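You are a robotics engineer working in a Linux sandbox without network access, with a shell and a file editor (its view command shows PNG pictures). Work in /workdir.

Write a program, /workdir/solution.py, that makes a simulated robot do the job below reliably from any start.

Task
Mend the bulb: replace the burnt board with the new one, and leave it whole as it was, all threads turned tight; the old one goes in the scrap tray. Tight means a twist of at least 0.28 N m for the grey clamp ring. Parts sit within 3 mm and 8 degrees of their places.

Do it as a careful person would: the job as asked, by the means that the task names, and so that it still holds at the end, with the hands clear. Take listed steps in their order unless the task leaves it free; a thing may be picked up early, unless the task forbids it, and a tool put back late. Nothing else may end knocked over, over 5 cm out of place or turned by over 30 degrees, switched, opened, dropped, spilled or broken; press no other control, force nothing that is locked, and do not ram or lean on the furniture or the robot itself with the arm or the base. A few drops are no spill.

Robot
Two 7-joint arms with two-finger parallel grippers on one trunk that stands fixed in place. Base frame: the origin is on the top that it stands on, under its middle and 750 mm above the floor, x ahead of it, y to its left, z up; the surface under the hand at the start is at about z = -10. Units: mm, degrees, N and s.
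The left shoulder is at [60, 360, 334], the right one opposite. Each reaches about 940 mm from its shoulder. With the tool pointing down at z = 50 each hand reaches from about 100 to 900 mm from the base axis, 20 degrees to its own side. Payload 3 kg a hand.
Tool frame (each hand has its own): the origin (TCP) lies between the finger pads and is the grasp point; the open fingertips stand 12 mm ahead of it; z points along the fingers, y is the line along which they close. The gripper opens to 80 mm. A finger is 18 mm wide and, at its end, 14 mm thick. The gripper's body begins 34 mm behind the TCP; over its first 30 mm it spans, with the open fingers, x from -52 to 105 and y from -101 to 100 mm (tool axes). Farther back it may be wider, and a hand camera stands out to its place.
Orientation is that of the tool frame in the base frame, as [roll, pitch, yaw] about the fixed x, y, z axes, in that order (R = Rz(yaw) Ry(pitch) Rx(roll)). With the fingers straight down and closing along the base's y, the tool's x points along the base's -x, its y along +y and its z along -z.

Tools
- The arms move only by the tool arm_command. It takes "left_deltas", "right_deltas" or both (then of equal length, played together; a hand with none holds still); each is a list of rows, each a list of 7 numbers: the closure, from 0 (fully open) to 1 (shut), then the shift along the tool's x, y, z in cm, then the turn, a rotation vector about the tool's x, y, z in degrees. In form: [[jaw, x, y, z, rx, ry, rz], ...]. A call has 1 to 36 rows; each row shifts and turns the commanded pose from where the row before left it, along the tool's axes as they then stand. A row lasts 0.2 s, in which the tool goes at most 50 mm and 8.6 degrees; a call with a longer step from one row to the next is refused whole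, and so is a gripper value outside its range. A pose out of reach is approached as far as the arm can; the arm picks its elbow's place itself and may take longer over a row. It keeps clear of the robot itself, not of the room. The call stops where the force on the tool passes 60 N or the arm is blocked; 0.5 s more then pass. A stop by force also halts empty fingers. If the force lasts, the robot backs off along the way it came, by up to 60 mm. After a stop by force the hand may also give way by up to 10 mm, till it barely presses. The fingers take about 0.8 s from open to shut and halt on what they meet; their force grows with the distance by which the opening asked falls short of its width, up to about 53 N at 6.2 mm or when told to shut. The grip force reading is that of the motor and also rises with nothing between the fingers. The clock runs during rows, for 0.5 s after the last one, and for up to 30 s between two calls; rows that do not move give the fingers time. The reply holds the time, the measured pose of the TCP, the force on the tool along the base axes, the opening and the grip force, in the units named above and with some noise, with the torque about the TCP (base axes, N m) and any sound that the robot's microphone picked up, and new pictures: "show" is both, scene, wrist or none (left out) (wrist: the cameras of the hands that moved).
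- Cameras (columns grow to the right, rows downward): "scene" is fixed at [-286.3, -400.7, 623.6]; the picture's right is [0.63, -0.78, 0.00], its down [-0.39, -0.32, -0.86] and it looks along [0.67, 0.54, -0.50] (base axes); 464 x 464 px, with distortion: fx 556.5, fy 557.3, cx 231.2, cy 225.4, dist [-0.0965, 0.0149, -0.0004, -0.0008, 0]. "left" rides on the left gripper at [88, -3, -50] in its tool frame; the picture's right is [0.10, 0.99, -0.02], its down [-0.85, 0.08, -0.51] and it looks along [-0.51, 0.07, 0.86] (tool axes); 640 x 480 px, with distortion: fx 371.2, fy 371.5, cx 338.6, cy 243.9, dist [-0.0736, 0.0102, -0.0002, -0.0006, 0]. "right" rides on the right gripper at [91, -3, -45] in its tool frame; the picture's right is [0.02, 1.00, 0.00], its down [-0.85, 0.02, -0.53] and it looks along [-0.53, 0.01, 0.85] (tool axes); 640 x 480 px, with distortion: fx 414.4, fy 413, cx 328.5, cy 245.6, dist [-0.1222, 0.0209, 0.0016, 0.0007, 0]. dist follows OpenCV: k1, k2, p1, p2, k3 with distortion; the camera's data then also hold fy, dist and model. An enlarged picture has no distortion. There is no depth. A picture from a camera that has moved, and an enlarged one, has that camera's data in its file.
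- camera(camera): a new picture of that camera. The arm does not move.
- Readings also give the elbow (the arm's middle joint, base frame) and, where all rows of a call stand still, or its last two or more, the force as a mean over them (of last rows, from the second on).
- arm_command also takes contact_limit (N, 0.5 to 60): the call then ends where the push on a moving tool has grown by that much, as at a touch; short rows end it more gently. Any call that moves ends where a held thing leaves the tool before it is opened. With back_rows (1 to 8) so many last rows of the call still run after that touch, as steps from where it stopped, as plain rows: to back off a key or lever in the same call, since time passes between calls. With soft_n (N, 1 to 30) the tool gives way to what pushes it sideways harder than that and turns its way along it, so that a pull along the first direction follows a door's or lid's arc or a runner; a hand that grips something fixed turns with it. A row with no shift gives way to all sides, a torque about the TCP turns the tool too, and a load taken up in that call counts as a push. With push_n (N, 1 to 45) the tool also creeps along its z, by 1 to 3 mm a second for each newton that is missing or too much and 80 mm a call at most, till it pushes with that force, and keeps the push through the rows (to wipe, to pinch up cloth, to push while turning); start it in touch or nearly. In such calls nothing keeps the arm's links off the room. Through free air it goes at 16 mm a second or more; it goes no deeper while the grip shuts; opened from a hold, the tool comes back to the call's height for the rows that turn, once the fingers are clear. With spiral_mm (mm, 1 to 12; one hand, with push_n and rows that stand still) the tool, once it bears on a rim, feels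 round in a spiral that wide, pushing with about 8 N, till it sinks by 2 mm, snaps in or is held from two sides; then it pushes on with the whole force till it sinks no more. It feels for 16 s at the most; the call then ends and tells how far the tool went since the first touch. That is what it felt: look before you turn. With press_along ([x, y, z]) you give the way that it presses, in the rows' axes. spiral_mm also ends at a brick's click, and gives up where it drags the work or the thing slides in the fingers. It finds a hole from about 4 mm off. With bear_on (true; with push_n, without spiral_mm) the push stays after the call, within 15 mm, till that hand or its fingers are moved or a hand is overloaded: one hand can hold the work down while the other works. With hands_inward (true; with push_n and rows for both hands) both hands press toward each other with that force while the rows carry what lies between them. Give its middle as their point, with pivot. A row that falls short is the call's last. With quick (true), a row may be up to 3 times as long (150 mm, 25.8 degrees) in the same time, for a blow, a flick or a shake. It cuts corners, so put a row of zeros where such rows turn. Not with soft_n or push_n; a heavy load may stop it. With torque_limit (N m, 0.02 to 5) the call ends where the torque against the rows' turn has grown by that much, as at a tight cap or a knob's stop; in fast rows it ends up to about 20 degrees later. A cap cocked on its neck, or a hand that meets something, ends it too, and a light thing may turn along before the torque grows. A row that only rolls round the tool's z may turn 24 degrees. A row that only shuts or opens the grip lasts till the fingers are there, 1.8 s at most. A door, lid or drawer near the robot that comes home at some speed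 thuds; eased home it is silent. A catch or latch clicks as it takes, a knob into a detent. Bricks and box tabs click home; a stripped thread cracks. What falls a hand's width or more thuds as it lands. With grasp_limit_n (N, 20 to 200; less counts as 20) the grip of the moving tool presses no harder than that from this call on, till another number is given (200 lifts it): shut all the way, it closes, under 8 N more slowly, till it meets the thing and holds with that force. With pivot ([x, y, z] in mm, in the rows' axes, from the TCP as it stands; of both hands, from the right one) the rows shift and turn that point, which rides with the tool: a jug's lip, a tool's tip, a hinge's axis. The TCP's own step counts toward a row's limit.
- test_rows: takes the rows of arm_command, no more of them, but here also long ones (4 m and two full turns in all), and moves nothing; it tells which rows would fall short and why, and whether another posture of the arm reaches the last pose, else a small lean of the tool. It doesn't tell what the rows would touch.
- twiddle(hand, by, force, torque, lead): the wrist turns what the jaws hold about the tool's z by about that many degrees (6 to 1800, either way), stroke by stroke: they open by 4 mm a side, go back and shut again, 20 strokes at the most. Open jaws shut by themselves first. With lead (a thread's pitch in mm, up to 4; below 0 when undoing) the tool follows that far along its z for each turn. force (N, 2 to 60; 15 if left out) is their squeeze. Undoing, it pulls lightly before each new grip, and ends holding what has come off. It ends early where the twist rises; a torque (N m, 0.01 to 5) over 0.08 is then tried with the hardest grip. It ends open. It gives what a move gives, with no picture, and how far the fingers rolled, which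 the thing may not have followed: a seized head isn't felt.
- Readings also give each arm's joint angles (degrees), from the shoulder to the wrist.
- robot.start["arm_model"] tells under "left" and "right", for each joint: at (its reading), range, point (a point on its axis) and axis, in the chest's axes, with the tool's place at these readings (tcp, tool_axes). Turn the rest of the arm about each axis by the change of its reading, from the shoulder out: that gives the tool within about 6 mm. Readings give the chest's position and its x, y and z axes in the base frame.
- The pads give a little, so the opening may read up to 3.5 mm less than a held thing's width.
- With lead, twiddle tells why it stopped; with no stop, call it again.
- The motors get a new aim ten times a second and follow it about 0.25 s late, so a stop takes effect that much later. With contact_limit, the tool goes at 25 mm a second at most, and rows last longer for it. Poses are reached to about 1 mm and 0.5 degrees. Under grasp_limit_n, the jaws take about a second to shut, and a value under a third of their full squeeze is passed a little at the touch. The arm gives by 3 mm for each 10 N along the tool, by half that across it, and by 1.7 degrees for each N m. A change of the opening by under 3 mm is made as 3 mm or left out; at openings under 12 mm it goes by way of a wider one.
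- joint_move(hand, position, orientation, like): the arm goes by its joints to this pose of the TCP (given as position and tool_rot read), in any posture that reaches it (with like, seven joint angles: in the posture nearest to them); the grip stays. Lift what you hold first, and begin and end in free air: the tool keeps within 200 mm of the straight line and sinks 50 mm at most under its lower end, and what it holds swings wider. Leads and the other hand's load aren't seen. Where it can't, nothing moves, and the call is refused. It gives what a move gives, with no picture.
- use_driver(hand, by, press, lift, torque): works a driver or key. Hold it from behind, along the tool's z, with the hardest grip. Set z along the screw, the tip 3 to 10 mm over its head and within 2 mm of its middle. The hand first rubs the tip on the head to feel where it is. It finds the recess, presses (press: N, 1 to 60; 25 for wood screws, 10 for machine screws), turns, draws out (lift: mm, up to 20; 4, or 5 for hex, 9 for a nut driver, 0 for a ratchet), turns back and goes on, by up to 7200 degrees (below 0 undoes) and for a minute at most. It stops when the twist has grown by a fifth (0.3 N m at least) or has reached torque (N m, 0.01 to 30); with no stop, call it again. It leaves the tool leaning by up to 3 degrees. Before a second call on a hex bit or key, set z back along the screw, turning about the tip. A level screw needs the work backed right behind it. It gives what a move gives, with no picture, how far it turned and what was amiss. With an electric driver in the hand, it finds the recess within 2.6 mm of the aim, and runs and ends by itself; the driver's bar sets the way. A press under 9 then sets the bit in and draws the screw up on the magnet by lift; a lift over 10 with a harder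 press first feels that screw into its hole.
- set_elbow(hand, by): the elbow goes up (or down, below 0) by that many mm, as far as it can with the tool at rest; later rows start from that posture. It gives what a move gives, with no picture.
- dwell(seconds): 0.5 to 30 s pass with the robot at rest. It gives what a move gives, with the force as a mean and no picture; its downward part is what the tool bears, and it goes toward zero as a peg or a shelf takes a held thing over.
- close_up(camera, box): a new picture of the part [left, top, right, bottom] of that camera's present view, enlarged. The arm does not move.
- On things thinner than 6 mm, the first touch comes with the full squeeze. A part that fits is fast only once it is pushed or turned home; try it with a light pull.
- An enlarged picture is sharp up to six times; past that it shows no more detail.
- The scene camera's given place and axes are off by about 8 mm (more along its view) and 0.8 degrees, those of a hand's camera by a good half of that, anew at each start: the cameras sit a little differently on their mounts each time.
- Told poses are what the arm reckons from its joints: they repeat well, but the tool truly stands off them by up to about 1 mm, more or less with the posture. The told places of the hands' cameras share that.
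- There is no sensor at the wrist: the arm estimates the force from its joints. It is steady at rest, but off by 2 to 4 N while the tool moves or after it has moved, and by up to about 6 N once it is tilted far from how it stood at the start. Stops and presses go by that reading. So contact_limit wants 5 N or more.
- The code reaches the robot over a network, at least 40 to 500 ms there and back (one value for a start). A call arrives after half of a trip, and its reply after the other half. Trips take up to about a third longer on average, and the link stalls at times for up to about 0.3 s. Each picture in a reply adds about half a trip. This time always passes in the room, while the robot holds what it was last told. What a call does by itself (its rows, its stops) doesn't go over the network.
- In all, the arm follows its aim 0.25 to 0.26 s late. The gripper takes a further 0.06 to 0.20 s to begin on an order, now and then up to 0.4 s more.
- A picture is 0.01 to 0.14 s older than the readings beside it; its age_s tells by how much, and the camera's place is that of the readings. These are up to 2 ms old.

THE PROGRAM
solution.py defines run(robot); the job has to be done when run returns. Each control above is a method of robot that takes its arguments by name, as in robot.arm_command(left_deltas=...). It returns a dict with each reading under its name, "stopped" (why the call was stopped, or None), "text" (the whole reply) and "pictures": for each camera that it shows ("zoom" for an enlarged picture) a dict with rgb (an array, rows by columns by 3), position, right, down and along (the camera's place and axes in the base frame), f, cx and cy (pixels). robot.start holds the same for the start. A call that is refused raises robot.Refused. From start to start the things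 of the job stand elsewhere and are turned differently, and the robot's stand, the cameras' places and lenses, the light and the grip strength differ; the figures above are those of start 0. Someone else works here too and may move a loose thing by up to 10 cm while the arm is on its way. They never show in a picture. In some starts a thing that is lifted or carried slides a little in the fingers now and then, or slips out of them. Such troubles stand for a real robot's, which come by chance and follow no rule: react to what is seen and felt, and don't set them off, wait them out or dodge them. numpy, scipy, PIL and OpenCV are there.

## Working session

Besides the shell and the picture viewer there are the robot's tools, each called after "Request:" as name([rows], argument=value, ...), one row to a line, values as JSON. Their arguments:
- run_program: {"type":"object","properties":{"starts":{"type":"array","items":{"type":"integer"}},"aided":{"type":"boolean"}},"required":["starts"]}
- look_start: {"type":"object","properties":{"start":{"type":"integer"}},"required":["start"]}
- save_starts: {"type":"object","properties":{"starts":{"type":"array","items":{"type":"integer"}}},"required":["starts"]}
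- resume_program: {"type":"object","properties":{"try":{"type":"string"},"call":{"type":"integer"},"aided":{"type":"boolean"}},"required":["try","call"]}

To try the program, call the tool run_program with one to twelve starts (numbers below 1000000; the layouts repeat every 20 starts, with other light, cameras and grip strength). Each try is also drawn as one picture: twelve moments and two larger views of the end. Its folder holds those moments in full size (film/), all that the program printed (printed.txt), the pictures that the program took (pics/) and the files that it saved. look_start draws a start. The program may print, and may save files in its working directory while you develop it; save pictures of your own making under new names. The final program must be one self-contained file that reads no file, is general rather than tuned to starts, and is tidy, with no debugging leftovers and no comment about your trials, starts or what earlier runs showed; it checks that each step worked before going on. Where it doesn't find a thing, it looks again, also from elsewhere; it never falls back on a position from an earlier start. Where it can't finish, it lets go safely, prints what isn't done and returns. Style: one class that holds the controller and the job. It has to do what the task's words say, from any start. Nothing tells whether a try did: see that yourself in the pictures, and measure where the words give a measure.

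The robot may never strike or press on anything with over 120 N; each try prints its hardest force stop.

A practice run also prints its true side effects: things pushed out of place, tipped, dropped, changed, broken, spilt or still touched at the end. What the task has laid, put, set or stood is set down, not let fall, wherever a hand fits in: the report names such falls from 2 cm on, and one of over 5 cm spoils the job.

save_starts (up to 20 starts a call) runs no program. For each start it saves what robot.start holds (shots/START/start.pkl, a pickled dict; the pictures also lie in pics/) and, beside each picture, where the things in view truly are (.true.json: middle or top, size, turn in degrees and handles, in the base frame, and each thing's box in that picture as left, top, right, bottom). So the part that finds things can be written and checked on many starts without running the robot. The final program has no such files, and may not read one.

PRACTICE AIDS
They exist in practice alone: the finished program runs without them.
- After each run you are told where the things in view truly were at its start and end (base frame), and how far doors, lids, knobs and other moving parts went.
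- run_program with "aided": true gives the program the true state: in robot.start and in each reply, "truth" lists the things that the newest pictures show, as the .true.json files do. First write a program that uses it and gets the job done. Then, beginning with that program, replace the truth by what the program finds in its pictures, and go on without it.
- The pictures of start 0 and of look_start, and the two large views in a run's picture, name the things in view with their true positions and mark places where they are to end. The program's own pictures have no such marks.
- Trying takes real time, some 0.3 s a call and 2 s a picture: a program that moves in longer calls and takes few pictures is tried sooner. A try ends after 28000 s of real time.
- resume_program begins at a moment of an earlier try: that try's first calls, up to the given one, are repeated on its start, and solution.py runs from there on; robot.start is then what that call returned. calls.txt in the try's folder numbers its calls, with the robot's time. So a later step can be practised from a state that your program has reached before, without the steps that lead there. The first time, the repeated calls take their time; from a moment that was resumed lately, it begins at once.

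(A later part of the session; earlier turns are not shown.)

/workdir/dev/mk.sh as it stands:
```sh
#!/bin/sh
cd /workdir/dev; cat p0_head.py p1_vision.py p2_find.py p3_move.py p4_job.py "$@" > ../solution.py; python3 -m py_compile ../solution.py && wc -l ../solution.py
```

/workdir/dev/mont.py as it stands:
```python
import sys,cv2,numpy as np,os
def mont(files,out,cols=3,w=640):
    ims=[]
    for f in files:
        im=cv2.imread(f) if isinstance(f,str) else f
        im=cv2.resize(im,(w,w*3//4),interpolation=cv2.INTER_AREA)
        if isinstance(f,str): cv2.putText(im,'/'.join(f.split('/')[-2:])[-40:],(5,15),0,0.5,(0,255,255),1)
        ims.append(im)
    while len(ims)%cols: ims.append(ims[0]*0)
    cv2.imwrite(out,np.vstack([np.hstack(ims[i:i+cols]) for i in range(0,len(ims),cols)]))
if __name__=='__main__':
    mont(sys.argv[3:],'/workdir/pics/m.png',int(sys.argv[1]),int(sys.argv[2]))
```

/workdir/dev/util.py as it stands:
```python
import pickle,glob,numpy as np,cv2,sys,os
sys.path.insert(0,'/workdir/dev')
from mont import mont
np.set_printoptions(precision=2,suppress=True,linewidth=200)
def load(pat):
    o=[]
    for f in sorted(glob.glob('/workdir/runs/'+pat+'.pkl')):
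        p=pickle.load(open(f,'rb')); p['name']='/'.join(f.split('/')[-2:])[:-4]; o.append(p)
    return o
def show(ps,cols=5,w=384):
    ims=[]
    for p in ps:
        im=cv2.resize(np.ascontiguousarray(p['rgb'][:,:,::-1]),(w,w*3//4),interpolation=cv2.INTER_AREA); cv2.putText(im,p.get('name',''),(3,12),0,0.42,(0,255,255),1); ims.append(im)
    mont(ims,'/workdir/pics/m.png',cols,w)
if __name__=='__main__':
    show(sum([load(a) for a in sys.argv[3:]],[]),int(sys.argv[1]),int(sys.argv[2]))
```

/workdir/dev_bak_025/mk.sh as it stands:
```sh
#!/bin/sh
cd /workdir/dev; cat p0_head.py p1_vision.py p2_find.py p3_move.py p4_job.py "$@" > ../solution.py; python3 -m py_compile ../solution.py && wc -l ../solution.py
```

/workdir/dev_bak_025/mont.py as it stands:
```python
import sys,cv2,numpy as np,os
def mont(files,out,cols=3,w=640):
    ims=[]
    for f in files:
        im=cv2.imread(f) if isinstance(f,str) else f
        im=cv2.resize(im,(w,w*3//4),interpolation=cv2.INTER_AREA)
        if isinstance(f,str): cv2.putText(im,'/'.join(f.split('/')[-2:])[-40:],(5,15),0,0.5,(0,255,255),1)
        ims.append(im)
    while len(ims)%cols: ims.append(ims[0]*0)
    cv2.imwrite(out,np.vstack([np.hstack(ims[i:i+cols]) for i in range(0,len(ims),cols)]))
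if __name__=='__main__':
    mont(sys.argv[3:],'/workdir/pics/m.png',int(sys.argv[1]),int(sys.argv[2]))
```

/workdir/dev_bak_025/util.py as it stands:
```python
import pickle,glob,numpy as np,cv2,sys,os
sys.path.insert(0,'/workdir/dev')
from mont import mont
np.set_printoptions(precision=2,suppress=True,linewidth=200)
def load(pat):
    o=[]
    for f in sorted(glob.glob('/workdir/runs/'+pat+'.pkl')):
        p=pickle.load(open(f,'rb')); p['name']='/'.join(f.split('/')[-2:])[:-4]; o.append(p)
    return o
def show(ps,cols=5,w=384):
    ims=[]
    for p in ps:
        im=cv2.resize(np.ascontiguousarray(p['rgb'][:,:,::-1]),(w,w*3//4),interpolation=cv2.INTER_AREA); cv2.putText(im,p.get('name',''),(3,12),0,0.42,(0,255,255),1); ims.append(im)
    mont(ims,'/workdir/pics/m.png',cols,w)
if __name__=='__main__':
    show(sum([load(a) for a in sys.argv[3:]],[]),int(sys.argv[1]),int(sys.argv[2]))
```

Request:
run_program(starts=[1005,1163,1115,1049,1083,1086,1146,1030], aided=true)

```text
start 1005: the program ran to its end; ended at 920 s after 553 calls; force stops 0; side effects: none; picture: runs/028_start1005/film.png
truly, at the start (base frame, mm): new board middle [271.0, -130.0, 7.0], turned -104.0 degrees; white bulb dome middle [314.0, 74.0, 99.0], turned -86.0 degrees; scrap tray top [387.0, -35.0, 1.0], turned 45.0 degrees; leaflet middle [581.0, 108.0, 125.0], turned -86.0 degrees
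truly, at the end (base frame, mm): white bulb dome middle [314.0, 74.0, 99.0], turned -6.0 degrees; burnt board middle [388.0, -34.0, 11.0], turned -84.0 degrees; scrap tray top [387.0, -36.0, 1.0], turned 45.0 degrees; scrap tray middle [387.0, -36.0, 9.0], turned 45.0 degrees; leaflet middle [581.0, 108.0, 125.0], turned -86.0 degrees
the dome slipped out of the fingers / the clamp ring does not sit square on the bulb / OK real 915 s

start 1163: the program ran to its end; ended at 593 s after 394 calls; force stops 0; side effects: none; picture: runs/028_start1163/film.png
truly, at the start (base frame, mm): new board middle [363.0, -131.0, 8.0], turned 66.0 degrees; white bulb dome middle [342.0, 142.0, 97.0], turned -96.0 degrees; scrap tray top [355.0, -24.0, 2.0], turned -93.0 degrees; leaflet middle [615.0, 197.0, 131.0], turned -99.0 degrees; spray bottle middle [520.0, 572.0, 133.0], turned -67.0 degrees; scrap tray middle [355.0, -24.0, 10.0], turned -93.0 degrees
truly, at the end (base frame, mm): white bulb dome middle [342.0, 142.0, 97.0], turned -115.0 degrees; burnt board middle [355.0, -23.0, 12.0], turned -115.0 degrees; scrap tray top [354.0, -24.0, 2.0], turned -93.0 degrees; scrap tray middle [354.0, -24.0, 10.0], turned -93.0 degrees; leaflet middle [615.0, 197.0, 131.0], turned -99.0 degrees
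the dome slipped out of the fingers / OK real 637 s

start 1115: the program ran to its end; ended at 558 s after 348 calls; force stops 0; side effects: none; picture: runs/028_start1115/film.png
truly, at the start (base frame, mm): new board middle [185.0, 50.0, 2.0], turned -121.0 degrees; white bulb dome middle [314.0, 143.0, 102.0], turned -86.0 degrees; scrap tray top [405.0, 21.0, -6.0], turned -96.0 degrees; frosted plastic cup middle [407.0, 533.0, 54.0], turned -28.0 degrees; leaflet middle [575.0, 180.0, 124.0], turned -87.0 degrees; copper armature middle [358.0, 289.0, 46.0], turned 149.0 degrees; scrap tray middle [405.0, 21.0, 2.0], turned -96.0 degrees
truly, at the end (base frame, mm): white bulb dome middle [314.0, 143.0, 102.0], turned -88.0 degrees; burnt board middle [393.0, 22.0, 5.0], turned -96.0 degrees; scrap tray top [405.0, 21.0, -6.0], turned -96.0 degrees; scrap tray middle [405.0, 21.0, 2.0], turned -96.0 degrees; leaflet middle [575.0, 180.0, 124.0], turned -87.0 degrees; copper armature middle [358.0, 289.0, 46.0], turned 149.0 degrees
the clamp ring slipped out of the fingers / OK real 616 s

start 1049: the program ran to its end; ended at 635 s after 352 calls; force stops 0; side effects: led board old was dropped, not set down; picture: runs/028_start1049/film.png
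truly, at the start (base frame, mm): new board middle [342.0, -104.0, 3.0], turned 141.0 degrees; white bulb dome middle [323.0, 33.0, 101.0], turned -95.0 degrees; scrap tray top [314.0, -274.0, -4.0], turned -88.0 degrees; leaflet middle [554.0, 119.0, 121.0], turned -83.0 degrees; copper armature middle [313.0, 170.0, 47.0], turned -55.0 degrees; scrap tray middle [314.0, -274.0, 3.0], turned -88.0 degrees
truly, at the end (base frame, mm): new board middle [346.0, -106.0, 3.0], turned 142.0 degrees; grey clamp ring middle [160.0, 100.0, 1.0], turned 142.0 degrees; white bulb dome middle [180.0, -40.0, 17.0], turned -104.0 degrees; burnt board middle [342.0, -180.0, 4.0], turned 71.0 degrees; scrap tray top [314.0, -274.0, -4.0], turned -88.0 degrees; scrap tray middle [314.0, -274.0, 3.0], turned -88.0 degrees; copper armature middle [313.0, 170.0, 47.0], turned -55.0 degrees; leaflet middle [554.0, 119.0, 121.0], turned -83.0 degrees
the dome slipped out of the fingers / the burnt board slipped out of the fingers / the burnt board is not to be seen / the hand finds no free way x4 / Not done: put the burnt board in the scrap tray; f real 701 s

start 1083: the program ran to its end; ended at 394 s after 240 calls; force stops 0; side effects: led board was dropped, not set down; picture: runs/028_start1083/film.png
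truly, at the start (base frame, mm): new board middle [363.0, -131.0, 8.0], turned 66.0 degrees; white bulb dome middle [342.0, 142.0, 97.0], turned -96.0 degrees; scrap tray top [355.0, -24.0, 2.0], turned -93.0 degrees; leaflet middle [615.0, 197.0, 131.0], turned -99.0 degrees; frosted plastic cup middle [365.0, 347.0, 61.0], turned -80.0 degrees
truly, at the end (base frame, mm): new board middle [328.0, 54.0, 8.0], turned 47.0 degrees; grey clamp ring middle [220.0, 0.0, 6.0], turned -105.0 degrees; white bulb dome middle [180.0, 140.0, 20.0], turned -76.0 degrees; burnt board middle [355.0, -23.0, 12.0], turned -95.0 degrees; scrap tray top [354.0, -27.0, 2.0], turned -92.0 degrees; scrap tray middle [354.0, -27.0, 10.0], turned -92.0 degrees; frosted plastic cup middle [365.0, 347.0, 61.0], turned -80.0 degrees; leaflet middle [615.0, 197.0, 131.0], turned -99.0 degrees
the new board slipped out of the fingers / the hand finds no free way x5 / Not done: seat the new board; screw the clamp ring real 446 s

start 1086: the program ran to its end; ended at 1334 s after 739 calls; force stops 0; side effects: none; picture: runs/028_start1086/film.png
truly, at the start (base frame, mm): new board middle [263.0, 64.0, 7.0], turned -37.0 degrees; white bulb dome middle [374.0, 157.0, 108.0], turned -96.0 degrees; scrap tray top [313.0, -57.0, 0.0], turned -99.0 degrees; spray bottle middle [491.0, 534.0, 130.0], turned 102.0 degrees; copper armature middle [266.0, 287.0, 48.0], turned 71.0 degrees; frosted plastic cup middle [504.0, -303.0, 58.0], turned 137.0 degrees; leaflet middle [632.0, 117.0, 139.0], turned -95.0 degrees; scrap tray middle [313.0, -57.0, 8.0], turned -99.0 degrees
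truly, at the end (base frame, mm): new board middle [185.0, 106.0, 7.0], turned -54.0 degrees; grey clamp ring middle [180.0, -40.0, 4.0], turned -105.0 degrees; white bulb dome middle [161.0, 162.0, 21.0], turned -66.0 degrees; burnt board middle [313.0, -56.0, 11.0], turned -96.0 degrees; scrap tray top [313.0, -57.0, 0.0], turned -99.0 degrees; steel motor can middle [363.0, -536.0, 26.0], turned -127.0 degrees; cooling fan middle [375.0, -433.0, 5.0], turned -71.0 degrees; end shield middle [256.0, -549.0, 2.0], turned -135.0 degrees; black pulley middle [182.0, -493.0, 2.0], turned -76.0 degrees; frosted plastic cup middle [504.0, -303.0, 58.0], turned 137.0 degrees
the new board slipped out of the fingers / the new board is not to be seen x5 / Not done: seat the new board; screw the clamp ring real 1241 s

start 1146: the program ran to its end; ended at 633 s after 359 calls; force stops 0; side effects: none; picture: runs/028_start1146/film.png
truly, at the start (base frame, mm): new board middle [263.0, 64.0, 7.0], turned -37.0 degrees; white bulb dome middle [374.0, 157.0, 108.0], turned -96.0 degrees; scrap tray top [313.0, -57.0, 0.0], turned -99.0 degrees; spray bottle middle [707.0, 486.0, 130.0], turned -83.0 degrees; leaflet middle [632.0, 117.0, 139.0], turned -95.0 degrees; copper armature middle [464.0, -260.0, 48.0], turned -94.0 degrees; scrap tray middle [313.0, -57.0, 8.0], turned -99.0 degrees
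truly, at the end (base frame, mm): white bulb dome middle [374.0, 157.0, 108.0], turned -99.0 degrees; burnt board middle [312.0, -57.0, 11.0], turned -107.0 degrees; scrap tray top [313.0, -57.0, 0.0], turned -99.0 degrees; scrap tray middle [313.0, -57.0, 8.0], turned -99.0 degrees; leaflet middle [632.0, 117.0, 139.0], turned -95.0 degrees
the burnt board slipped out of the fingers / OK real 645 s

start 1030: the program ran to its end; ended at 718 s after 463 calls; force stops 0; side effects: none; picture: runs/028_start1030/film.png
truly, at the start (base frame, mm): new board middle [307.0, 162.0, 11.0], turned -83.0 degrees; white bulb dome middle [342.0, 273.0, 112.0], turned -84.0 degrees; scrap tray top [370.0, -30.0, 3.0], turned -70.0 degrees; leaflet middle [519.0, 391.0, 123.0], turned -74.0 degrees; copper armature middle [577.0, 7.0, 52.0], turned 172.0 degrees; frosted plastic cup middle [513.0, -218.0, 62.0], turned -19.0 degrees; scrap tray middle [370.0, -30.0, 12.0], turned -70.0 degrees
truly, at the end (base frame, mm): white bulb dome middle [342.0, 273.0, 112.0], turned -85.0 degrees; burnt board middle [370.0, -29.0, 15.0], turned -85.0 degrees; scrap tray top [370.0, -30.0, 3.0], turned -70.0 degrees; scrap tray middle [370.0, -30.0, 12.0], turned -70.0 degrees; copper armature middle [577.0, 7.0, 52.0], turned 172.0 degrees; frosted plastic cup middle [513.0, -218.0, 62.0], turned -19.0 degrees
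the clamp ring slipped out of the fingers / OK real 735 s
```

```bash
cd /workdir/dev; sed -n '/STEP remove_dome/,/STEP measure_ring/p' ../runs/028_start1049/log.txt | grep -v ^far | sed -e 's/ q \[[^]]*\]//' -e 's/  */ /g' | cut -c1-250 | head -24; for s in 1049 1083 1086; do echo "== $s"; sed -n '/FAULT/,$p' ../runs/028_start$s/log.txt | grep -E "FAULT|NEAR|failed|Mishap|CONFIRM|STEP" | sed -e 's/RECOGNISE//' -e 's/  */ /g' | cut -c1-165 | awk '!s[$0]++' | head -13; done
```

```text
STEP remove_dome call 59
 #60 t106.6 n1 [333.8, -121.5, 90.0] [-179.9, 15.0, -120.1] F [0.0, -1.0, -0.6] Mz 0.23 w 80.0 0.0 grasp_l200
 #62 t109.8 n9 [322.6, 32.3, 149.1] [-179.6, -0.1, -140.1] F [-0.6, -1.9, -0.9] Mz 0.06 w 80.0 0.0
APPROACH pick_up [322.9 32.5 105.1 40. 0. 0. ] 357/931 clear 57 slack 74
CONFIRM 18 dome [322.6 32.5 77.5] ax[ 0.2 0.4 57.3] yaw-0.0 was [322.9 32.5 77.3] sup 0.90 TRUE [323.0, 33.0] [77.0, 126.0] tilt0 yaw-95.0
 #64 t111.1 n2 [322.5, 32.2, 149.0] [179.9, 0.0, -140.1] F [0.1, -1.7, -1.0] Mz 0.05 w 80.0 0.0
 #65 t113.7 n10 [321.9, 32.8, 105.4] [179.9, 0.0, -140.1] F [1.3, 0.3, 0.2] Mz 0.11 w 80.0 0.0 contact9
 #66 t115.2 n1 [322.4, 32.6, 105.4] [179.9, 0.0, -140.1] F [0.5, -0.1, 0.3] Mz 0.13 w 59.4 35.7 grasp_l45 heard: pop
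 #67 t117.6 n9 [322.4, 32.5, 121.0] [179.9, 0.0, -140.1] F [0.4, -1.3, -2.3] Mz 0.05 w 59.4 36.2
 #68 t118.9 n4 [322.0, 32.5, 146.9] [179.9, 0.1, -140.1] F [1.5, -0.6, -2.0] Mz -0.06 w 16.8 0.0 stopped in row 4 (right hand): the held thing left the tool; the commanded pose is now the measured one
Mishap: the dome slipped out of the fingers
 #69 t120.2 n1 [322.0, 32.7, 147.1] [179.8, 0.1, -140.1] F [1.4, 0.5, -1.9] Mz 0.01 w 33.0 0.0 grasp_l200
 #70 t122.0 n6 [322.4, 32.1, 191.8] [179.8, 0.1, -140.1] F [0.9, 0.2, 0.6] Mz 0.0 w 33.0 0.1
 #72 t124.3 n8 [231.9, -5.7, 178.9] [-179.9, 15.0, -159.8] F [0.9, -0.9, -0.4] Mz 0.16 w 33.0 0.2
APPROACH look_around [231.7 -5.6 178.7 20. -15. 0. ] 150/400 clear 49 slack 40
 #75 t127.9 n13 [343.1, -63.1, 178.0] [179.8, 15.2, -80.3] F [-0.4, -1.7, -1.4] Mz 0.06 w 33.0 0.0
 #76 set_elbow 77.55807073029177 [220.1, -501.1, 581.9] -> [111.9, -374.0, 656.0] [344.1, -63.2, 178.8] 33.0 0.1 2.0 None
APPROACH look_around [343.9 -63. 178.7 100. -15. 0. ] 150/400 clear 32 slack 78
 #79 t132.5 n8 [277.7, -54.8, 178.0] [-179.9, 14.8, -119.8] F [1.7, -1.2, -1.6] Mz 0.16 w 33.0 0.1
APPROACH look_around [277.4 -54.7 178.7 60. -15. 0. ] 150/400 clear 27 slack 19
 #82 t145.6 n6 [325.5, 33.5, 191.3] [179.8, -0.1, -119.9] F [-0.3, -0.3, -1.0] Mz 0.07 w 33.0 0.0
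APPROACH look_around [325.8 33.9 191.1 60. 0. 0. ] 181/400 clear 58 slack 94
 #85 t150.4 n19 [319.7, 34.4, 191.3] [-179.7, 0.1, -0.1] F [1.2, -1.9, -0.5] Mz 0.08 w 33.0 0.0
APPROACH look_around [319.9 34.1 191.1 180. 0. 0. ] 181/400 clear 41 slack 37
== 1049
FAULT at [322. 3.5 147.8]
APPROACH failed 70 of 5733 scrap_old_board
Mishap: the burnt board slipped out of the fingers
NEAR 36 burnt board [165.1 82.8 0.4] [164.7 98.9 0.5] ax[ 0.5 -6.8 56.9] yaw0.0 q 0.24 TRUE [342.0, -180.0] [-21.0, 29.0] tilt125 yaw71.0
NEAR 39 burnt board [494.7 37. 11.2] [511. 20.5 16. ] ax[-10.7 -7.4 -55.8] yaw-0.7 q 0.31 TRUE [342.0, -180.0] [-21.0, 29.0] tilt125 yaw71.0
NEAR 42 burnt board [490.3 106.2 9.3] [472.4 82.5 14.3] ax[29.8 35.7 33.4] yaw-69.6 q 0.43 TRUE [342.0, -180.0] [-21.0, 29.0] tilt125 yaw71.0
NEAR 56 burnt board [ 342.8 -179.7 2.4] [ 342.2 -179.3 -7.2] ax[-2.9 0.6 57.2] yaw0.0 q 0.30 TRUE [342.0, -180.0] [-21.0, 29.0] tilt125 yaw71.0
Mishap: the burnt board is not to be seen
NEAR 62 burnt board [480.1 88.7 20.7] [474.1 81.7 14.2] ax[27. 36.9 34.5] yaw-68.6 q 0.47 TRUE [342.0, -180.0] [-21.0, 29.0] tilt125 yaw71.0
NEAR 65 burnt board [171.3 85.4 0.6] [164.5 102.5 -0.6] ax[ 1. 5.7 57. ] yaw-0.1 q 0.25 TRUE [342.0, -180.0] [-21.0, 29.0] tilt125 yaw71.0
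NEAR 79 burnt board [ 343. -179.7 2.8] [ 350.5 -181.8 10.5] ax[-45.3 11.3 -33.3] yaw133.7 q 0.82 TRUE [342.0, -180.0] [-21.0, 29.0] tilt125 yaw71.0
APPROACH failed 0 of 95 pick_up
Mishap: the hand finds no free way
== 1083
FAULT at [343. 122.8 123.8]
APPROACH failed 1 of 3 fit_new_board
Mishap: the new board slipped out of the fingers
NEAR 38 new board [319.1 55.1 19.1] [321.5 49.1 14.9] ax[ 33.5 32.1 -33.6] yaw-65.2 q 0.84 TRUE [328.0, 54.0] [-13.0, 29.0] tilt125 yaw47.0
CONFIRM 40 new board [321.5 49.6 15.3] ax[ 33.6 32. -33.5] yaw-65.3 was [321.5 49.1 14.9] sup 1.00 TRUE [328.0, 54.0] [-13.0, 29.0] tilt125 yaw47.0
APPROACH failed 0 of 95 pick_up
Mishap: the hand finds no free way
CONFIRM 42 new board [321.7 49.3 15.4] ax[ 33.7 32.1 -33.4] yaw-65.2 was [321.5 49.6 15.3] sup 1.00 TRUE [328.0, 54.0] [-13.0, 29.0] tilt125 yaw47.0
CONFIRM 44 new board [321.2 48.9 15.4] ax[ 33.5 32.2 -33.6] yaw-65.1 was [321.7 49.3 15.4] sup 0.94 TRUE [328.0, 54.0] [-13.0, 29.0] tilt125 yaw47.0
CONFIRM 46 new board [321.4 48.4 15. ] ax[ 33.6 32.2 -33.4] yaw-65.1 was [321.2 48.9 15.4] sup 0.98 TRUE [328.0, 54.0] [-13.0, 29.0] tilt125 yaw47.0
CONFIRM 48 new board [321.3 49.2 15.4] ax[ 33.6 32.1 -33.6] yaw-65.3 was [321.4 48.4 15. ] sup 1.00 TRUE [328.0, 54.0] [-13.0, 29.0] tilt125 yaw47.0
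== 1086
FAULT at [359.6 145.4 136. ]
APPROACH failed 2 of 3 fit_new_board
Mishap: the new board slipped out of the fingers
NEAR 38 new board [540.1 200.2 19.4] [549.7 206.5 -4.9] ax[ 3.4 -8.3 56.6] yaw0.2 q 0.23 TRUE [185.0, 106.0] [-24.0, 38.0] tilt125 yaw-54.0
NEAR 41 new board [515.9 -24.4 13.4] [522.3 -71.8 17.7] ax[-10.3 -5.2 -56.1] yaw-0.4 q 0.34 TRUE [185.0, 106.0] [-24.0, 38.0] tilt125 yaw-54.0
NEAR 55 new board [ 249.8 -532.9 9.8] [ 258.4 -540. 1.4] ax[-8. -0.1 56.7] yaw0.2 q 0.32 TRUE [185.0, 106.0] [-24.0, 38.0] tilt125 yaw-54.0
NEAR 58 new board [ 371.3 -432.3 9.6] [ 367.3 -430.8 16.2] ax[ 26.2 -11.7 -49.6] yaw4.5 q 0.49 TRUE [185.0, 106.0] [-24.0, 38.0] tilt125 yaw-54.0
Mishap: the new board is not to be seen
NEAR 64 new board [528.5 25.1 7.8] [540.7 54.5 23.5] ax[-15.4 54. 11.6] yaw11.3 q 0.29 TRUE [185.0, 106.0] [-24.0, 38.0] tilt125 yaw-54.0
NEAR 67 new board [559.1 315.9 15. ] [579.2 318.2 23.8] ax[-2.2 57. 5.5] yaw2.8 q 0.34 TRUE [185.0, 106.0] [-24.0, 38.0] tilt125 yaw-54.0
NEAR 70 new board [515.5 -16.7 13.8] [520. -65.2 20.9] ax[-11.4 -15.8 -53.9] yaw-118.6 q 0.27 TRUE [185.0, 106.0] [-24.0, 38.0] tilt125 yaw-54.0
NEAR 84 new board [ 254.4 -531. 10.7] [ 259.6 -544.4 18.7] ax[ 16.1 -44.5 -32.3] yaw29.7 q 0.33 TRUE [185.0, 106.0] [-24.0, 38.0] tilt125 yaw-54.0
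NEAR 87 new board [ 371.4 -432.5 9. ] [ 366.6 -431.2 19.2] ax[ 15.7 5.7 -54.8] yaw-0.6 q 0.55 TRUE [185.0, 106.0] [-24.0, 38.0] tilt125 yaw-54.0
```

```bash
cd /workdir/dev; sed -n '/STEP remove_dome/,/STEP measure_ring/p' ../runs/028_start1049/log.txt | grep -E "NEAR|CONFIRM" | sed -e 's/  */ /g' | cut -c1-170; sed -n '/STEP fit_ring/,/STEP fit_dome/p' ../runs/028_start1005/log.txt | grep -E "NEAR|failed|Mishap|CONFIRM|HELD|LOWER|TWIST" | sed -e 's/  */ /g' | cut -c1-235 | head -14;  sed -n '/STEP fit_dome/,$p' ../runs/028_start1005/log.txt | grep -E "NEAR|failed|Mishap|CONFIRM|LOWER|APPROACH (pick|park)" | sed -e 's/  */ /g' | cut -c1-165 | head -24
```

```text
CONFIRM 18 dome [322.6 32.5 77.5] ax[ 0.2 0.4 57.3] yaw-0.0 was [322.9 32.5 77.3] sup 0.90 TRUE [323.0, 33.0] [77.0, 126.0] tilt0 yaw-95.0
NEAR RECOGNISE 24 dome [322.8 32.3 102.8] [322.8 32.2 78.7] ax[-0.2 0.2 57.3] yaw0.0 q 0.92 TRUE [323.0, 32.0] [78.0, 127.0] tilt0 yaw-94.0
CONFIRM 25 dome [322.8 32.7 78.7] ax[-0.1 0.2 57.3] yaw0.0 was [322.8 32.2 78.7] sup 0.93 TRUE [323.0, 32.0] [78.0, 127.0] tilt0 yaw-94.0
CONFIRM 26 dome [180.2 -39.2 -7.2] ax[-0. 0.1 57.3] yaw-10.0 was [180. -39.2 -7.9] sup 1.00 TRUE [180.0, -40.0] [-8.0, 42.0] tilt0 yaw-104.0
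CONFIRM 40 clamp ring [160.1 99.7 -3.2] ax[-0.2 0.2 57.3] yaw0.0 was [160.1 100. -3.2] sup 0.97 TRUE [160.0, 102.0] [-3.0, 13.0] tilt0 yaw-86.0
HELD 41 clamp ring True [-0.1 0.5 16.3] ax[ -0.4 0.2 -57.3] yaw-60.0 was [-0.1 0. 16. ] ax[ -0.5 0.2 -57.3] yaw-60.0 world [313.9 72.7 120.8] ax[-0.1 -0.3 57.3] yaw0.1 sup 0.98 TRUE [314.0, 74.0] [121.0, 137.0] tilt0 yaw-86.0
LOWER 2.7
CONFIRM 42 clamp ring None was [313.3 73.7 78.3] sup 0.40 TRUE [391.0, 147.0] [-4.0, 32.0] tilt163 yaw169.0
Mishap: the clamp ring does not sit square on the bulb
NEAR RECOGNISE 48 clamp ring [395.9 154.4 4. ] [395.6 154.6 12.7] ax[ 1.2 -0.2 -57.3] yaw0.0 q 0.66 TRUE [391.0, 147.0] [-4.0, 32.0] tilt163 yaw169.0
CONFIRM 49 clamp ring [395.5 154.6 13. ] ax[ 0.4 0.2 -57.3] yaw0.0 was [395.6 154.6 12.7] sup 0.93 TRUE [391.0, 147.0] [-4.0, 32.0] tilt163 yaw169.0
LOWER 1.0
CONFIRM 50 clamp ring None was [180.2 -60.1 23.3] sup 0.25 TRUE [148.0, -57.0] [-3.0, 13.0] tilt180 yaw143.0
NEAR RECOGNISE 56 clamp ring [148. -57.9 4. ] [148. -58.3 12.8] ax[ -1. 0.2 -57.3] yaw0.1 q 0.60 TRUE [148.0, -57.0] [-3.0, 13.0] tilt180 yaw143.0
CONFIRM 57 clamp ring [147.6 -57.9 14.3] ax[ -0.2 0.3 -57.3] yaw0.1 was [148. -58.3 12.8] sup 0.93 TRUE [148.0, -57.0] [-3.0, 13.0] tilt180 yaw143.0
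LOWER 0.9
CONFIRM 58 clamp ring None was [160.1 120.3 22.3] sup 0.34 TRUE [146.0, 119.0] [-13.0, 55.0] tilt90 yaw-150.0
NEAR RECOGNISE 64 clamp ring [146.3 118.5 20. ] [150.8 111.3 20.3] ax[-28.6 49.6 -0.7] yaw30.4 q 0.70 TRUE [146.0, 119.0] [-13.0, 55.0] tilt90 yaw-150.0
APPROACH pick_up [284.5 246.3 24.6 120.3 -20. 0. ] 9/95 clear 37 slack 105
CONFIRM 77 dome [272.9 265.3 24.5] ax[ 28.9 -49.5 -0.1] yaw30.4 was [273.1 265.9 24.5] sup 1.00 TRUE [284.0, 247.0] [-15.0, 64.0] tilt90 yaw30.0
APPROACH park [ 220. -124.9 25.4 90. 55. 0. ] 4069/35428 clear 48 slack 109
LOWER 1.3
CONFIRM 78 dome [ 220. -120.8 -4.2] ax[ 0. -0. 57.3] yaw-30.7 was [ 220.5 -119.3 -3.8] sup 1.00 TRUE [220.0, -120.0] [-3.0, 43.0] tilt0 yaw-39.0
APPROACH pick_up [ 220. -120.9 21.8 90. 15. 0. ] 202/931 clear 48 slack 30
CONFIRM 79 dome [ 219.7 -120.8 -3.6] ax[-0.1 0.2 57.3] yaw-30.7 was [ 220. -120.8 -4.2] sup 1.00 TRUE [220.0, -120.0] [-3.0, 43.0] tilt0 yaw-39.0
APPROACH park [160. 120.4 22.1 90. 14.7 0. ] 1390/8857 clear 36 slack 101
LOWER -0.0
CONFIRM 80 dome [159.2 121.4 -3.4] ax[-0.1 0.2 57.3] yaw-30.8 was [159.6 121.3 -3.8] sup 1.00 TRUE [159.0, 122.0] [-3.0, 43.0] tilt0 yaw-38.0
APPROACH pick_up [159.1 121.5 22.6 90. 0. 0. ] 232/931 clear 23 slack 102
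CONFIRM 81 dome [159.2 121.3 -3.4] ax[-0.1 0.1 57.3] yaw-30.8 was [159.2 121.4 -3.4] sup 1.00 TRUE [159.0, 122.0] [-3.0, 43.0] tilt0 yaw-38.0
LOWER 0.2
CONFIRM 83 dome [314. 73.3 76.8] ax[-0. 0. 57.3] yaw-0.9 was [313.7 73.7 76.2] sup 1.00 TRUE [314.0, 74.0] [77.0, 123.0] tilt0 yaw-6.0
CONFIRM 84 dome [314. 72.8 75.5] ax[-0.2 0.3 57.3] yaw-0.9 was [314. 73.3 76.8] sup 1.00 TRUE [314.0, 74.0] [76.0, 122.0] tilt0 yaw-6.0
```

```bash
cd /workdir/dev; sed -n '/^CONFIRM 40/,/^CONFIRM 42/p' ../runs/028_start1005/log.txt | sed -e 's/  */ /g' | cut -c1-260; grep BULB ../runs/028_start1005/log.txt | cut -c1-200; for f in ../runs/02[5-8]*/log.txt; do sed -n '/STEP fit_ring/,/STEP fit_dome/p' $f | grep LOWER | head -2 | tr '\n' ' ' | sed 's/LOWER//g'; printf '|'; done; python3 util.py 3 480 '028_start1005/04[0-2]*'
```

```text
CONFIRM 40 clamp ring [160.1 99.7 -3.2] ax[-0.2 0.2 57.3] yaw0.0 was [160.1 100. -3.2] sup 0.97 TRUE [160.0, 102.0] [-3.0, 13.0] tilt0 yaw-86.0
 #209 t337.0 n2 [159.7, 100.0, 41.0] [-180.0, -0.3, -60.0] F [-0.2, 0.3, 1.7] Mz -0.19 w 70.4 0.0 q [-77, -24, 160, 140, 25, 18, -60] head pan, tilt: [-6.1, 62.7]
 #210 t339.0 n7 [160.3, 99.7, 12.8] [179.9, 0.2, -60.0] F [-0.2, -0.8, -0.1] Mz 0.22 w 70.4 0.0 q [-72, -31, 156, 137, 42, 18, -73] contact9 head pan, tilt: [-6.1, 62.7]
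 #211 t340.7 n1 [160.3, 99.7, 12.8] [179.9, 0.2, -60.0] F [-0.2, -0.8, 0.0] Mz 0.23 w 47.9 41.4 q [-72, -31, 156, 137, 42, 18, -73] grasp_l200 head pan, tilt: [-6.1, 62.7]
 #212 t343.1 n9 [159.9, 99.0, 29.1] [180.0, 0.2, -60.0] F [-0.3, -0.9, 0.2] Mz 0.14 w 47.9 40.9 q [-61, -31, 146, 137, 48, 22, -77] head pan, tilt: [-6.1, 62.7]
 #213 t344.5 n4 [159.9, 99.7, 54.6] [179.9, 0.2, -60.0] F [0.0, -1.2, 0.3] Mz 0.02 w 47.9 40.6 q [-57, -27, 141, 139, 44, 25, -73] head pan, tilt: [-6.1, 62.7]
 #214 set_elbow 18.16246157285434 [-7.1, -161.1, 584.0] -> [44.8, -168.0, 596.8] [159.8, 99.7, 54.5] 47.9 41.0 q [-76, -22, 158, 141, 25, 19, -60] 1.3000000000000114 None
 #216 t348.5 n10 [314.5, 72.7, 137.1] [-179.9, 0.6, -59.9] F [-0.2, 0.5, 1.1] Mz 0.11 w 47.9 40.7 q [-73, -16, 134, 136, 22, 33, -76] head pan, tilt: [-6.1, 62.7]
APPROACH set_on_bulb [314.1 73.4 94.3 120. -0.5 0. ] 25/49 clear 25 slack 99
HELD 41 clamp ring True [-0.1 0.5 16.3] ax[ -0.4 0.2 -57.3] yaw-60.0 was [-0.1 0. 16. ] ax[ -0.5 0.2 -57.3] yaw-60.0 world [313.9 72.7 120.8] ax[-0.1 -0.3 57.3] yaw0.1 sup 0.98 TRUE [314.0, 74.0] [121.0, 137.0] tilt0 yaw-86.0
 #218 t350.2 n2 [314.1, 72.8, 137.1] [-179.9, 0.6, -59.9] F [-0.1, 0.4, 1.1] Mz 0.11 w 47.9 41.0 q [-73, -16, 134, 136, 22, 33, -76] head pan, tilt: [-6.1, 62.7]
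 #219 t352.2 n7 [314.3, 73.4, 107.0] [-179.9, 0.6, -59.9] F [0.6, -0.6, 0.6] Mz -0.03 w 47.9 40.9 q [-76, -21, 138, 135, 29, 30, -81] contact9 head pan, tilt: [-6.1, 62.7]
 #220 t354.5 n16 [313.9, 73.7, 97.4] [-179.9, 0.6, -59.9] F [0.3, -0.6, 1.5] Mz 0.05 w 47.9 41.2 q [-77, -22, 140, 135, 30, 29, -82] contact6 head pan, tilt: [-6.1, 62.7] stopped in row 8 (right hand): the force on the tool changed by as much as was asked; the
LOWER 2.7
 #221 t355.5 n1 [313.9, 73.7, 97.4] [-179.9, 0.6, -59.9] F [0.4, -0.6, 1.2] Mz 0.05 w 68.0 0.2 q [-77, -22, 140, 135, 31, 29, -82] grasp_l200 head pan, tilt: [-6.1, 62.7]
 #222 t356.9 n4 [313.9, 73.3, 127.3] [-180.0, 0.6, -59.9] F [0.0, 0.1, 0.0] Mz -0.1 w 68.0 0.1 q [-73, -18, 134, 136, 25, 32, -78] head pan, tilt: [-6.1, 62.7]
CONFIRM 42 clamp ring None was [313.3 73.7 78.3] sup 0.40 TRUE [391.0, 147.0] [-4.0, 32.0] tilt163 yaw169.0
BULB [313.8  73.1  75.4] ax[ 0.   0.  57.3] yaw0.0 size 0.962 table -3.8 seat None mount [-3.  -4.7 -0.9] TRUE [314.0, 74.0] [76.0, 122.0] tilt0 yaw-86.0
BULB [314.   73.6  75.2] ax[ 0.   0.  57.3] yaw0.0 size 0.962 table -3.8 seat None mount [-3.  -4.7 -0.9] 
BULB [314.   73.6  75.2] ax[ 0.   0.  57.3] yaw0.0 size 0.962 table -3.8 seat [314.1  73.1  80.6] ax[ 0.   0.  57.3] yaw93.7 mount [-3.  -4.7 -0.9] 
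 0.2 | 3.0 ||| 0.5 | 3.2 | 0.2 | -0.0 | 1.0 | 1.4 | -0.2 | 1.4 | 2.4 | 1.0 | -0.3 | -0.1 || 0.7 | 2.7 |||| 1.7 || 10.2  10.3 | 0.4 ||| -0.3 | 2.7  1.0 | 3.2 |||| 1.7 | 0.2 | 2.0 |
```

View /workdir/pics/m.png

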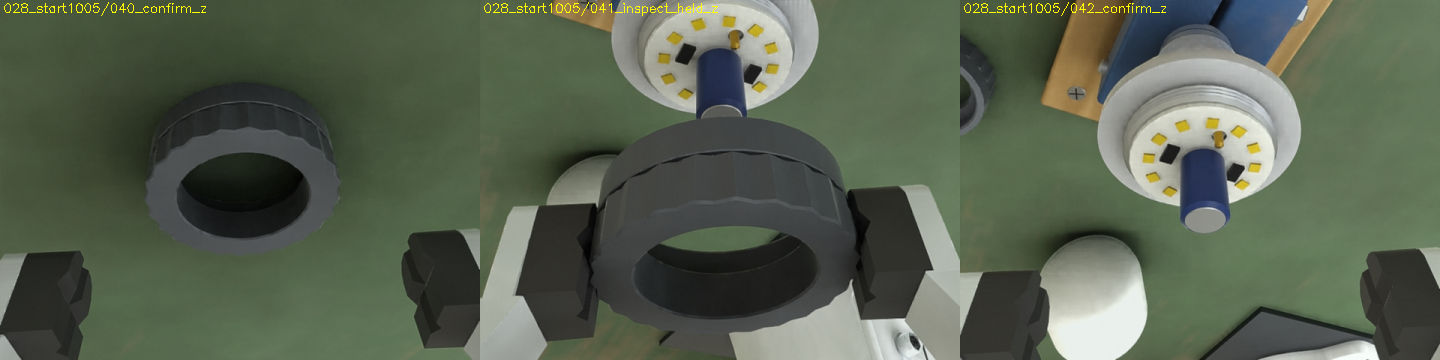

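```bash
cd /workdir/dev; sed -n '218,224p' ../runs/028_start1005/calls.txt | cut -c1-200; cat > probe.py <<'E'


def run(robot):
    def show(tag):
        r=robot.camera(camera='right'); cv2.imwrite(tag+'.png',r['pictures']['right']['rgb'][:,:,::-1])
        print(tag,r['clock'],r['right_position'],r['right_contact_force'],r['right_grip_width'],[(t['centre'],t['foot_top_z'],t['tilt']) for t in r['truth'] if 'ring' in t['name']])
    show('a')
    robot.arm_command(right_deltas=[[1-67.9/80,0,0,0,0,0,0]],grasp_limit_n=200); show('b')
    robot.arm_command(right_deltas=[[1-67.9/80,0,0,-1,0,0,0]]*3+[[1-67.9/80,0,0,0,0,0,0]]); show('c')
E
./mk.sh probe.py
```

```text
218 350.2 s arm_command
219 352.2 s arm_command
220 354.5 s arm_command
221 355.5 s arm_command
222 356.9 s arm_command
223 357.0 s close_up
224 358.1 s arm_command
1436 ../solution.py
```

Request:
resume_program(try="028_start1005", call=220, aided=true)

```text
start 1005: the program crashed; ended at 355 s after 1 calls; force stops 0; side effects: bulb ring is still touched; picture: runs/029_start1005/film.png
truly, at the start (base frame, mm): new board middle [271.0, -130.0, 7.0], turned -104.0 degrees; white bulb dome middle [314.0, 74.0, 99.0], turned -86.0 degrees; scrap tray top [387.0, -35.0, 1.0], turned 45.0 degrees; leaflet middle [581.0, 108.0, 125.0], turned -86.0 degrees
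truly, at the end (base frame, mm): new board middle [314.0, 74.0, 91.0], turned -85.0 degrees; grey clamp ring middle [313.0, 76.0, 90.0], turned -86.0 degrees; white bulb dome middle [284.0, 247.0, 25.0], turned 30.0 degrees; scrap tray middle [387.0, -35.0, 9.0], turned 45.0 degrees; leaflet middle [581.0, 108.0, 125.0], turned -86.0 degrees
Traceback (most recent call last):
  File "solution.py", line 1434, in run
    show('a')
    ~~~~^^^^^
  File "solution.py", line 1433, in show
    print(tag,r['clock'],r['right_position'],r['right_contact_force'],r['right_grip_width'],[(t['centre'],t['foot_top_z'],t['tilt']) for t in r['truth'] if 'ring' in t['name']])
              ~^^^^^^^^^
KeyError: 'clock'
```

```bash
cd /workdir/dev; cat > probe.py <<'E'


def run(robot):
    def show(tag,r):
        c=robot.camera(camera='right'); cv2.imwrite(tag+'.png',np.ascontiguousarray(c['pictures']['right']['rgb'][:,:,::-1]))
        print(tag,r.get('right_position'),r.get('right_contact_force'),r.get('right_grip_width'),[(t['centre'],t['foot_top_z'],t['tilt']) for t in c.get('truth') or [] if 'ring' in t['name']])
    show('a',robot.start)
    show('b',robot.arm_command(right_deltas=[[1-67.9/80,0,0,0,0,0,0]],grasp_limit_n=200))
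    show('c',robot.arm_command(right_deltas=[[1-67.9/80,0,0,-1,0,0,0]]*3+[[1-67.9/80,0,0,0,0,0,0]]))
E
./mk.sh probe.py
```

```text
1436 ../solution.py
```

Request:
resume_program(try="028_start1005", call=220, aided=true)

```text
start 1005: the program ran to its end; ended at 358 s after 5 calls; force stops 0; side effects: none; picture: runs/030_start1005/film.png
truly, at the start (base frame, mm): new board middle [271.0, -130.0, 7.0], turned -104.0 degrees; white bulb dome middle [314.0, 74.0, 99.0], turned -86.0 degrees; scrap tray top [387.0, -35.0, 1.0], turned 45.0 degrees; leaflet middle [581.0, 108.0, 125.0], turned -86.0 degrees
truly, at the end (base frame, mm): new board middle [314.0, 74.0, 91.0], turned -85.0 degrees; grey clamp ring middle [459.0, 59.0, 5.0], turned 21.0 degrees; white bulb dome middle [284.0, 247.0, 25.0], turned 30.0 degrees; scrap tray middle [387.0, -35.0, 9.0], turned 45.0 degrees; leaflet middle [581.0, 108.0, 125.0], turned -86.0 degrees
a [313.8, 73.9, 97.6] [0.3, -0.6, 1.5] 47.9 [([313.0, 76.0, 90.0], [81.0, 98.0], 0)]
b [313.8, 73.9, 97.6] [0.4, -0.6, 1.2] 68.0 [([459.0, 59.0, 5.0], [-3.0, 13.0], 180)]
c [314.0, 72.8, 127.1] [0.4, -0.1, 1.5] 68.0 [([459.0, 59.0, 5.0], [-3.0, 13.0], 180)]
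```

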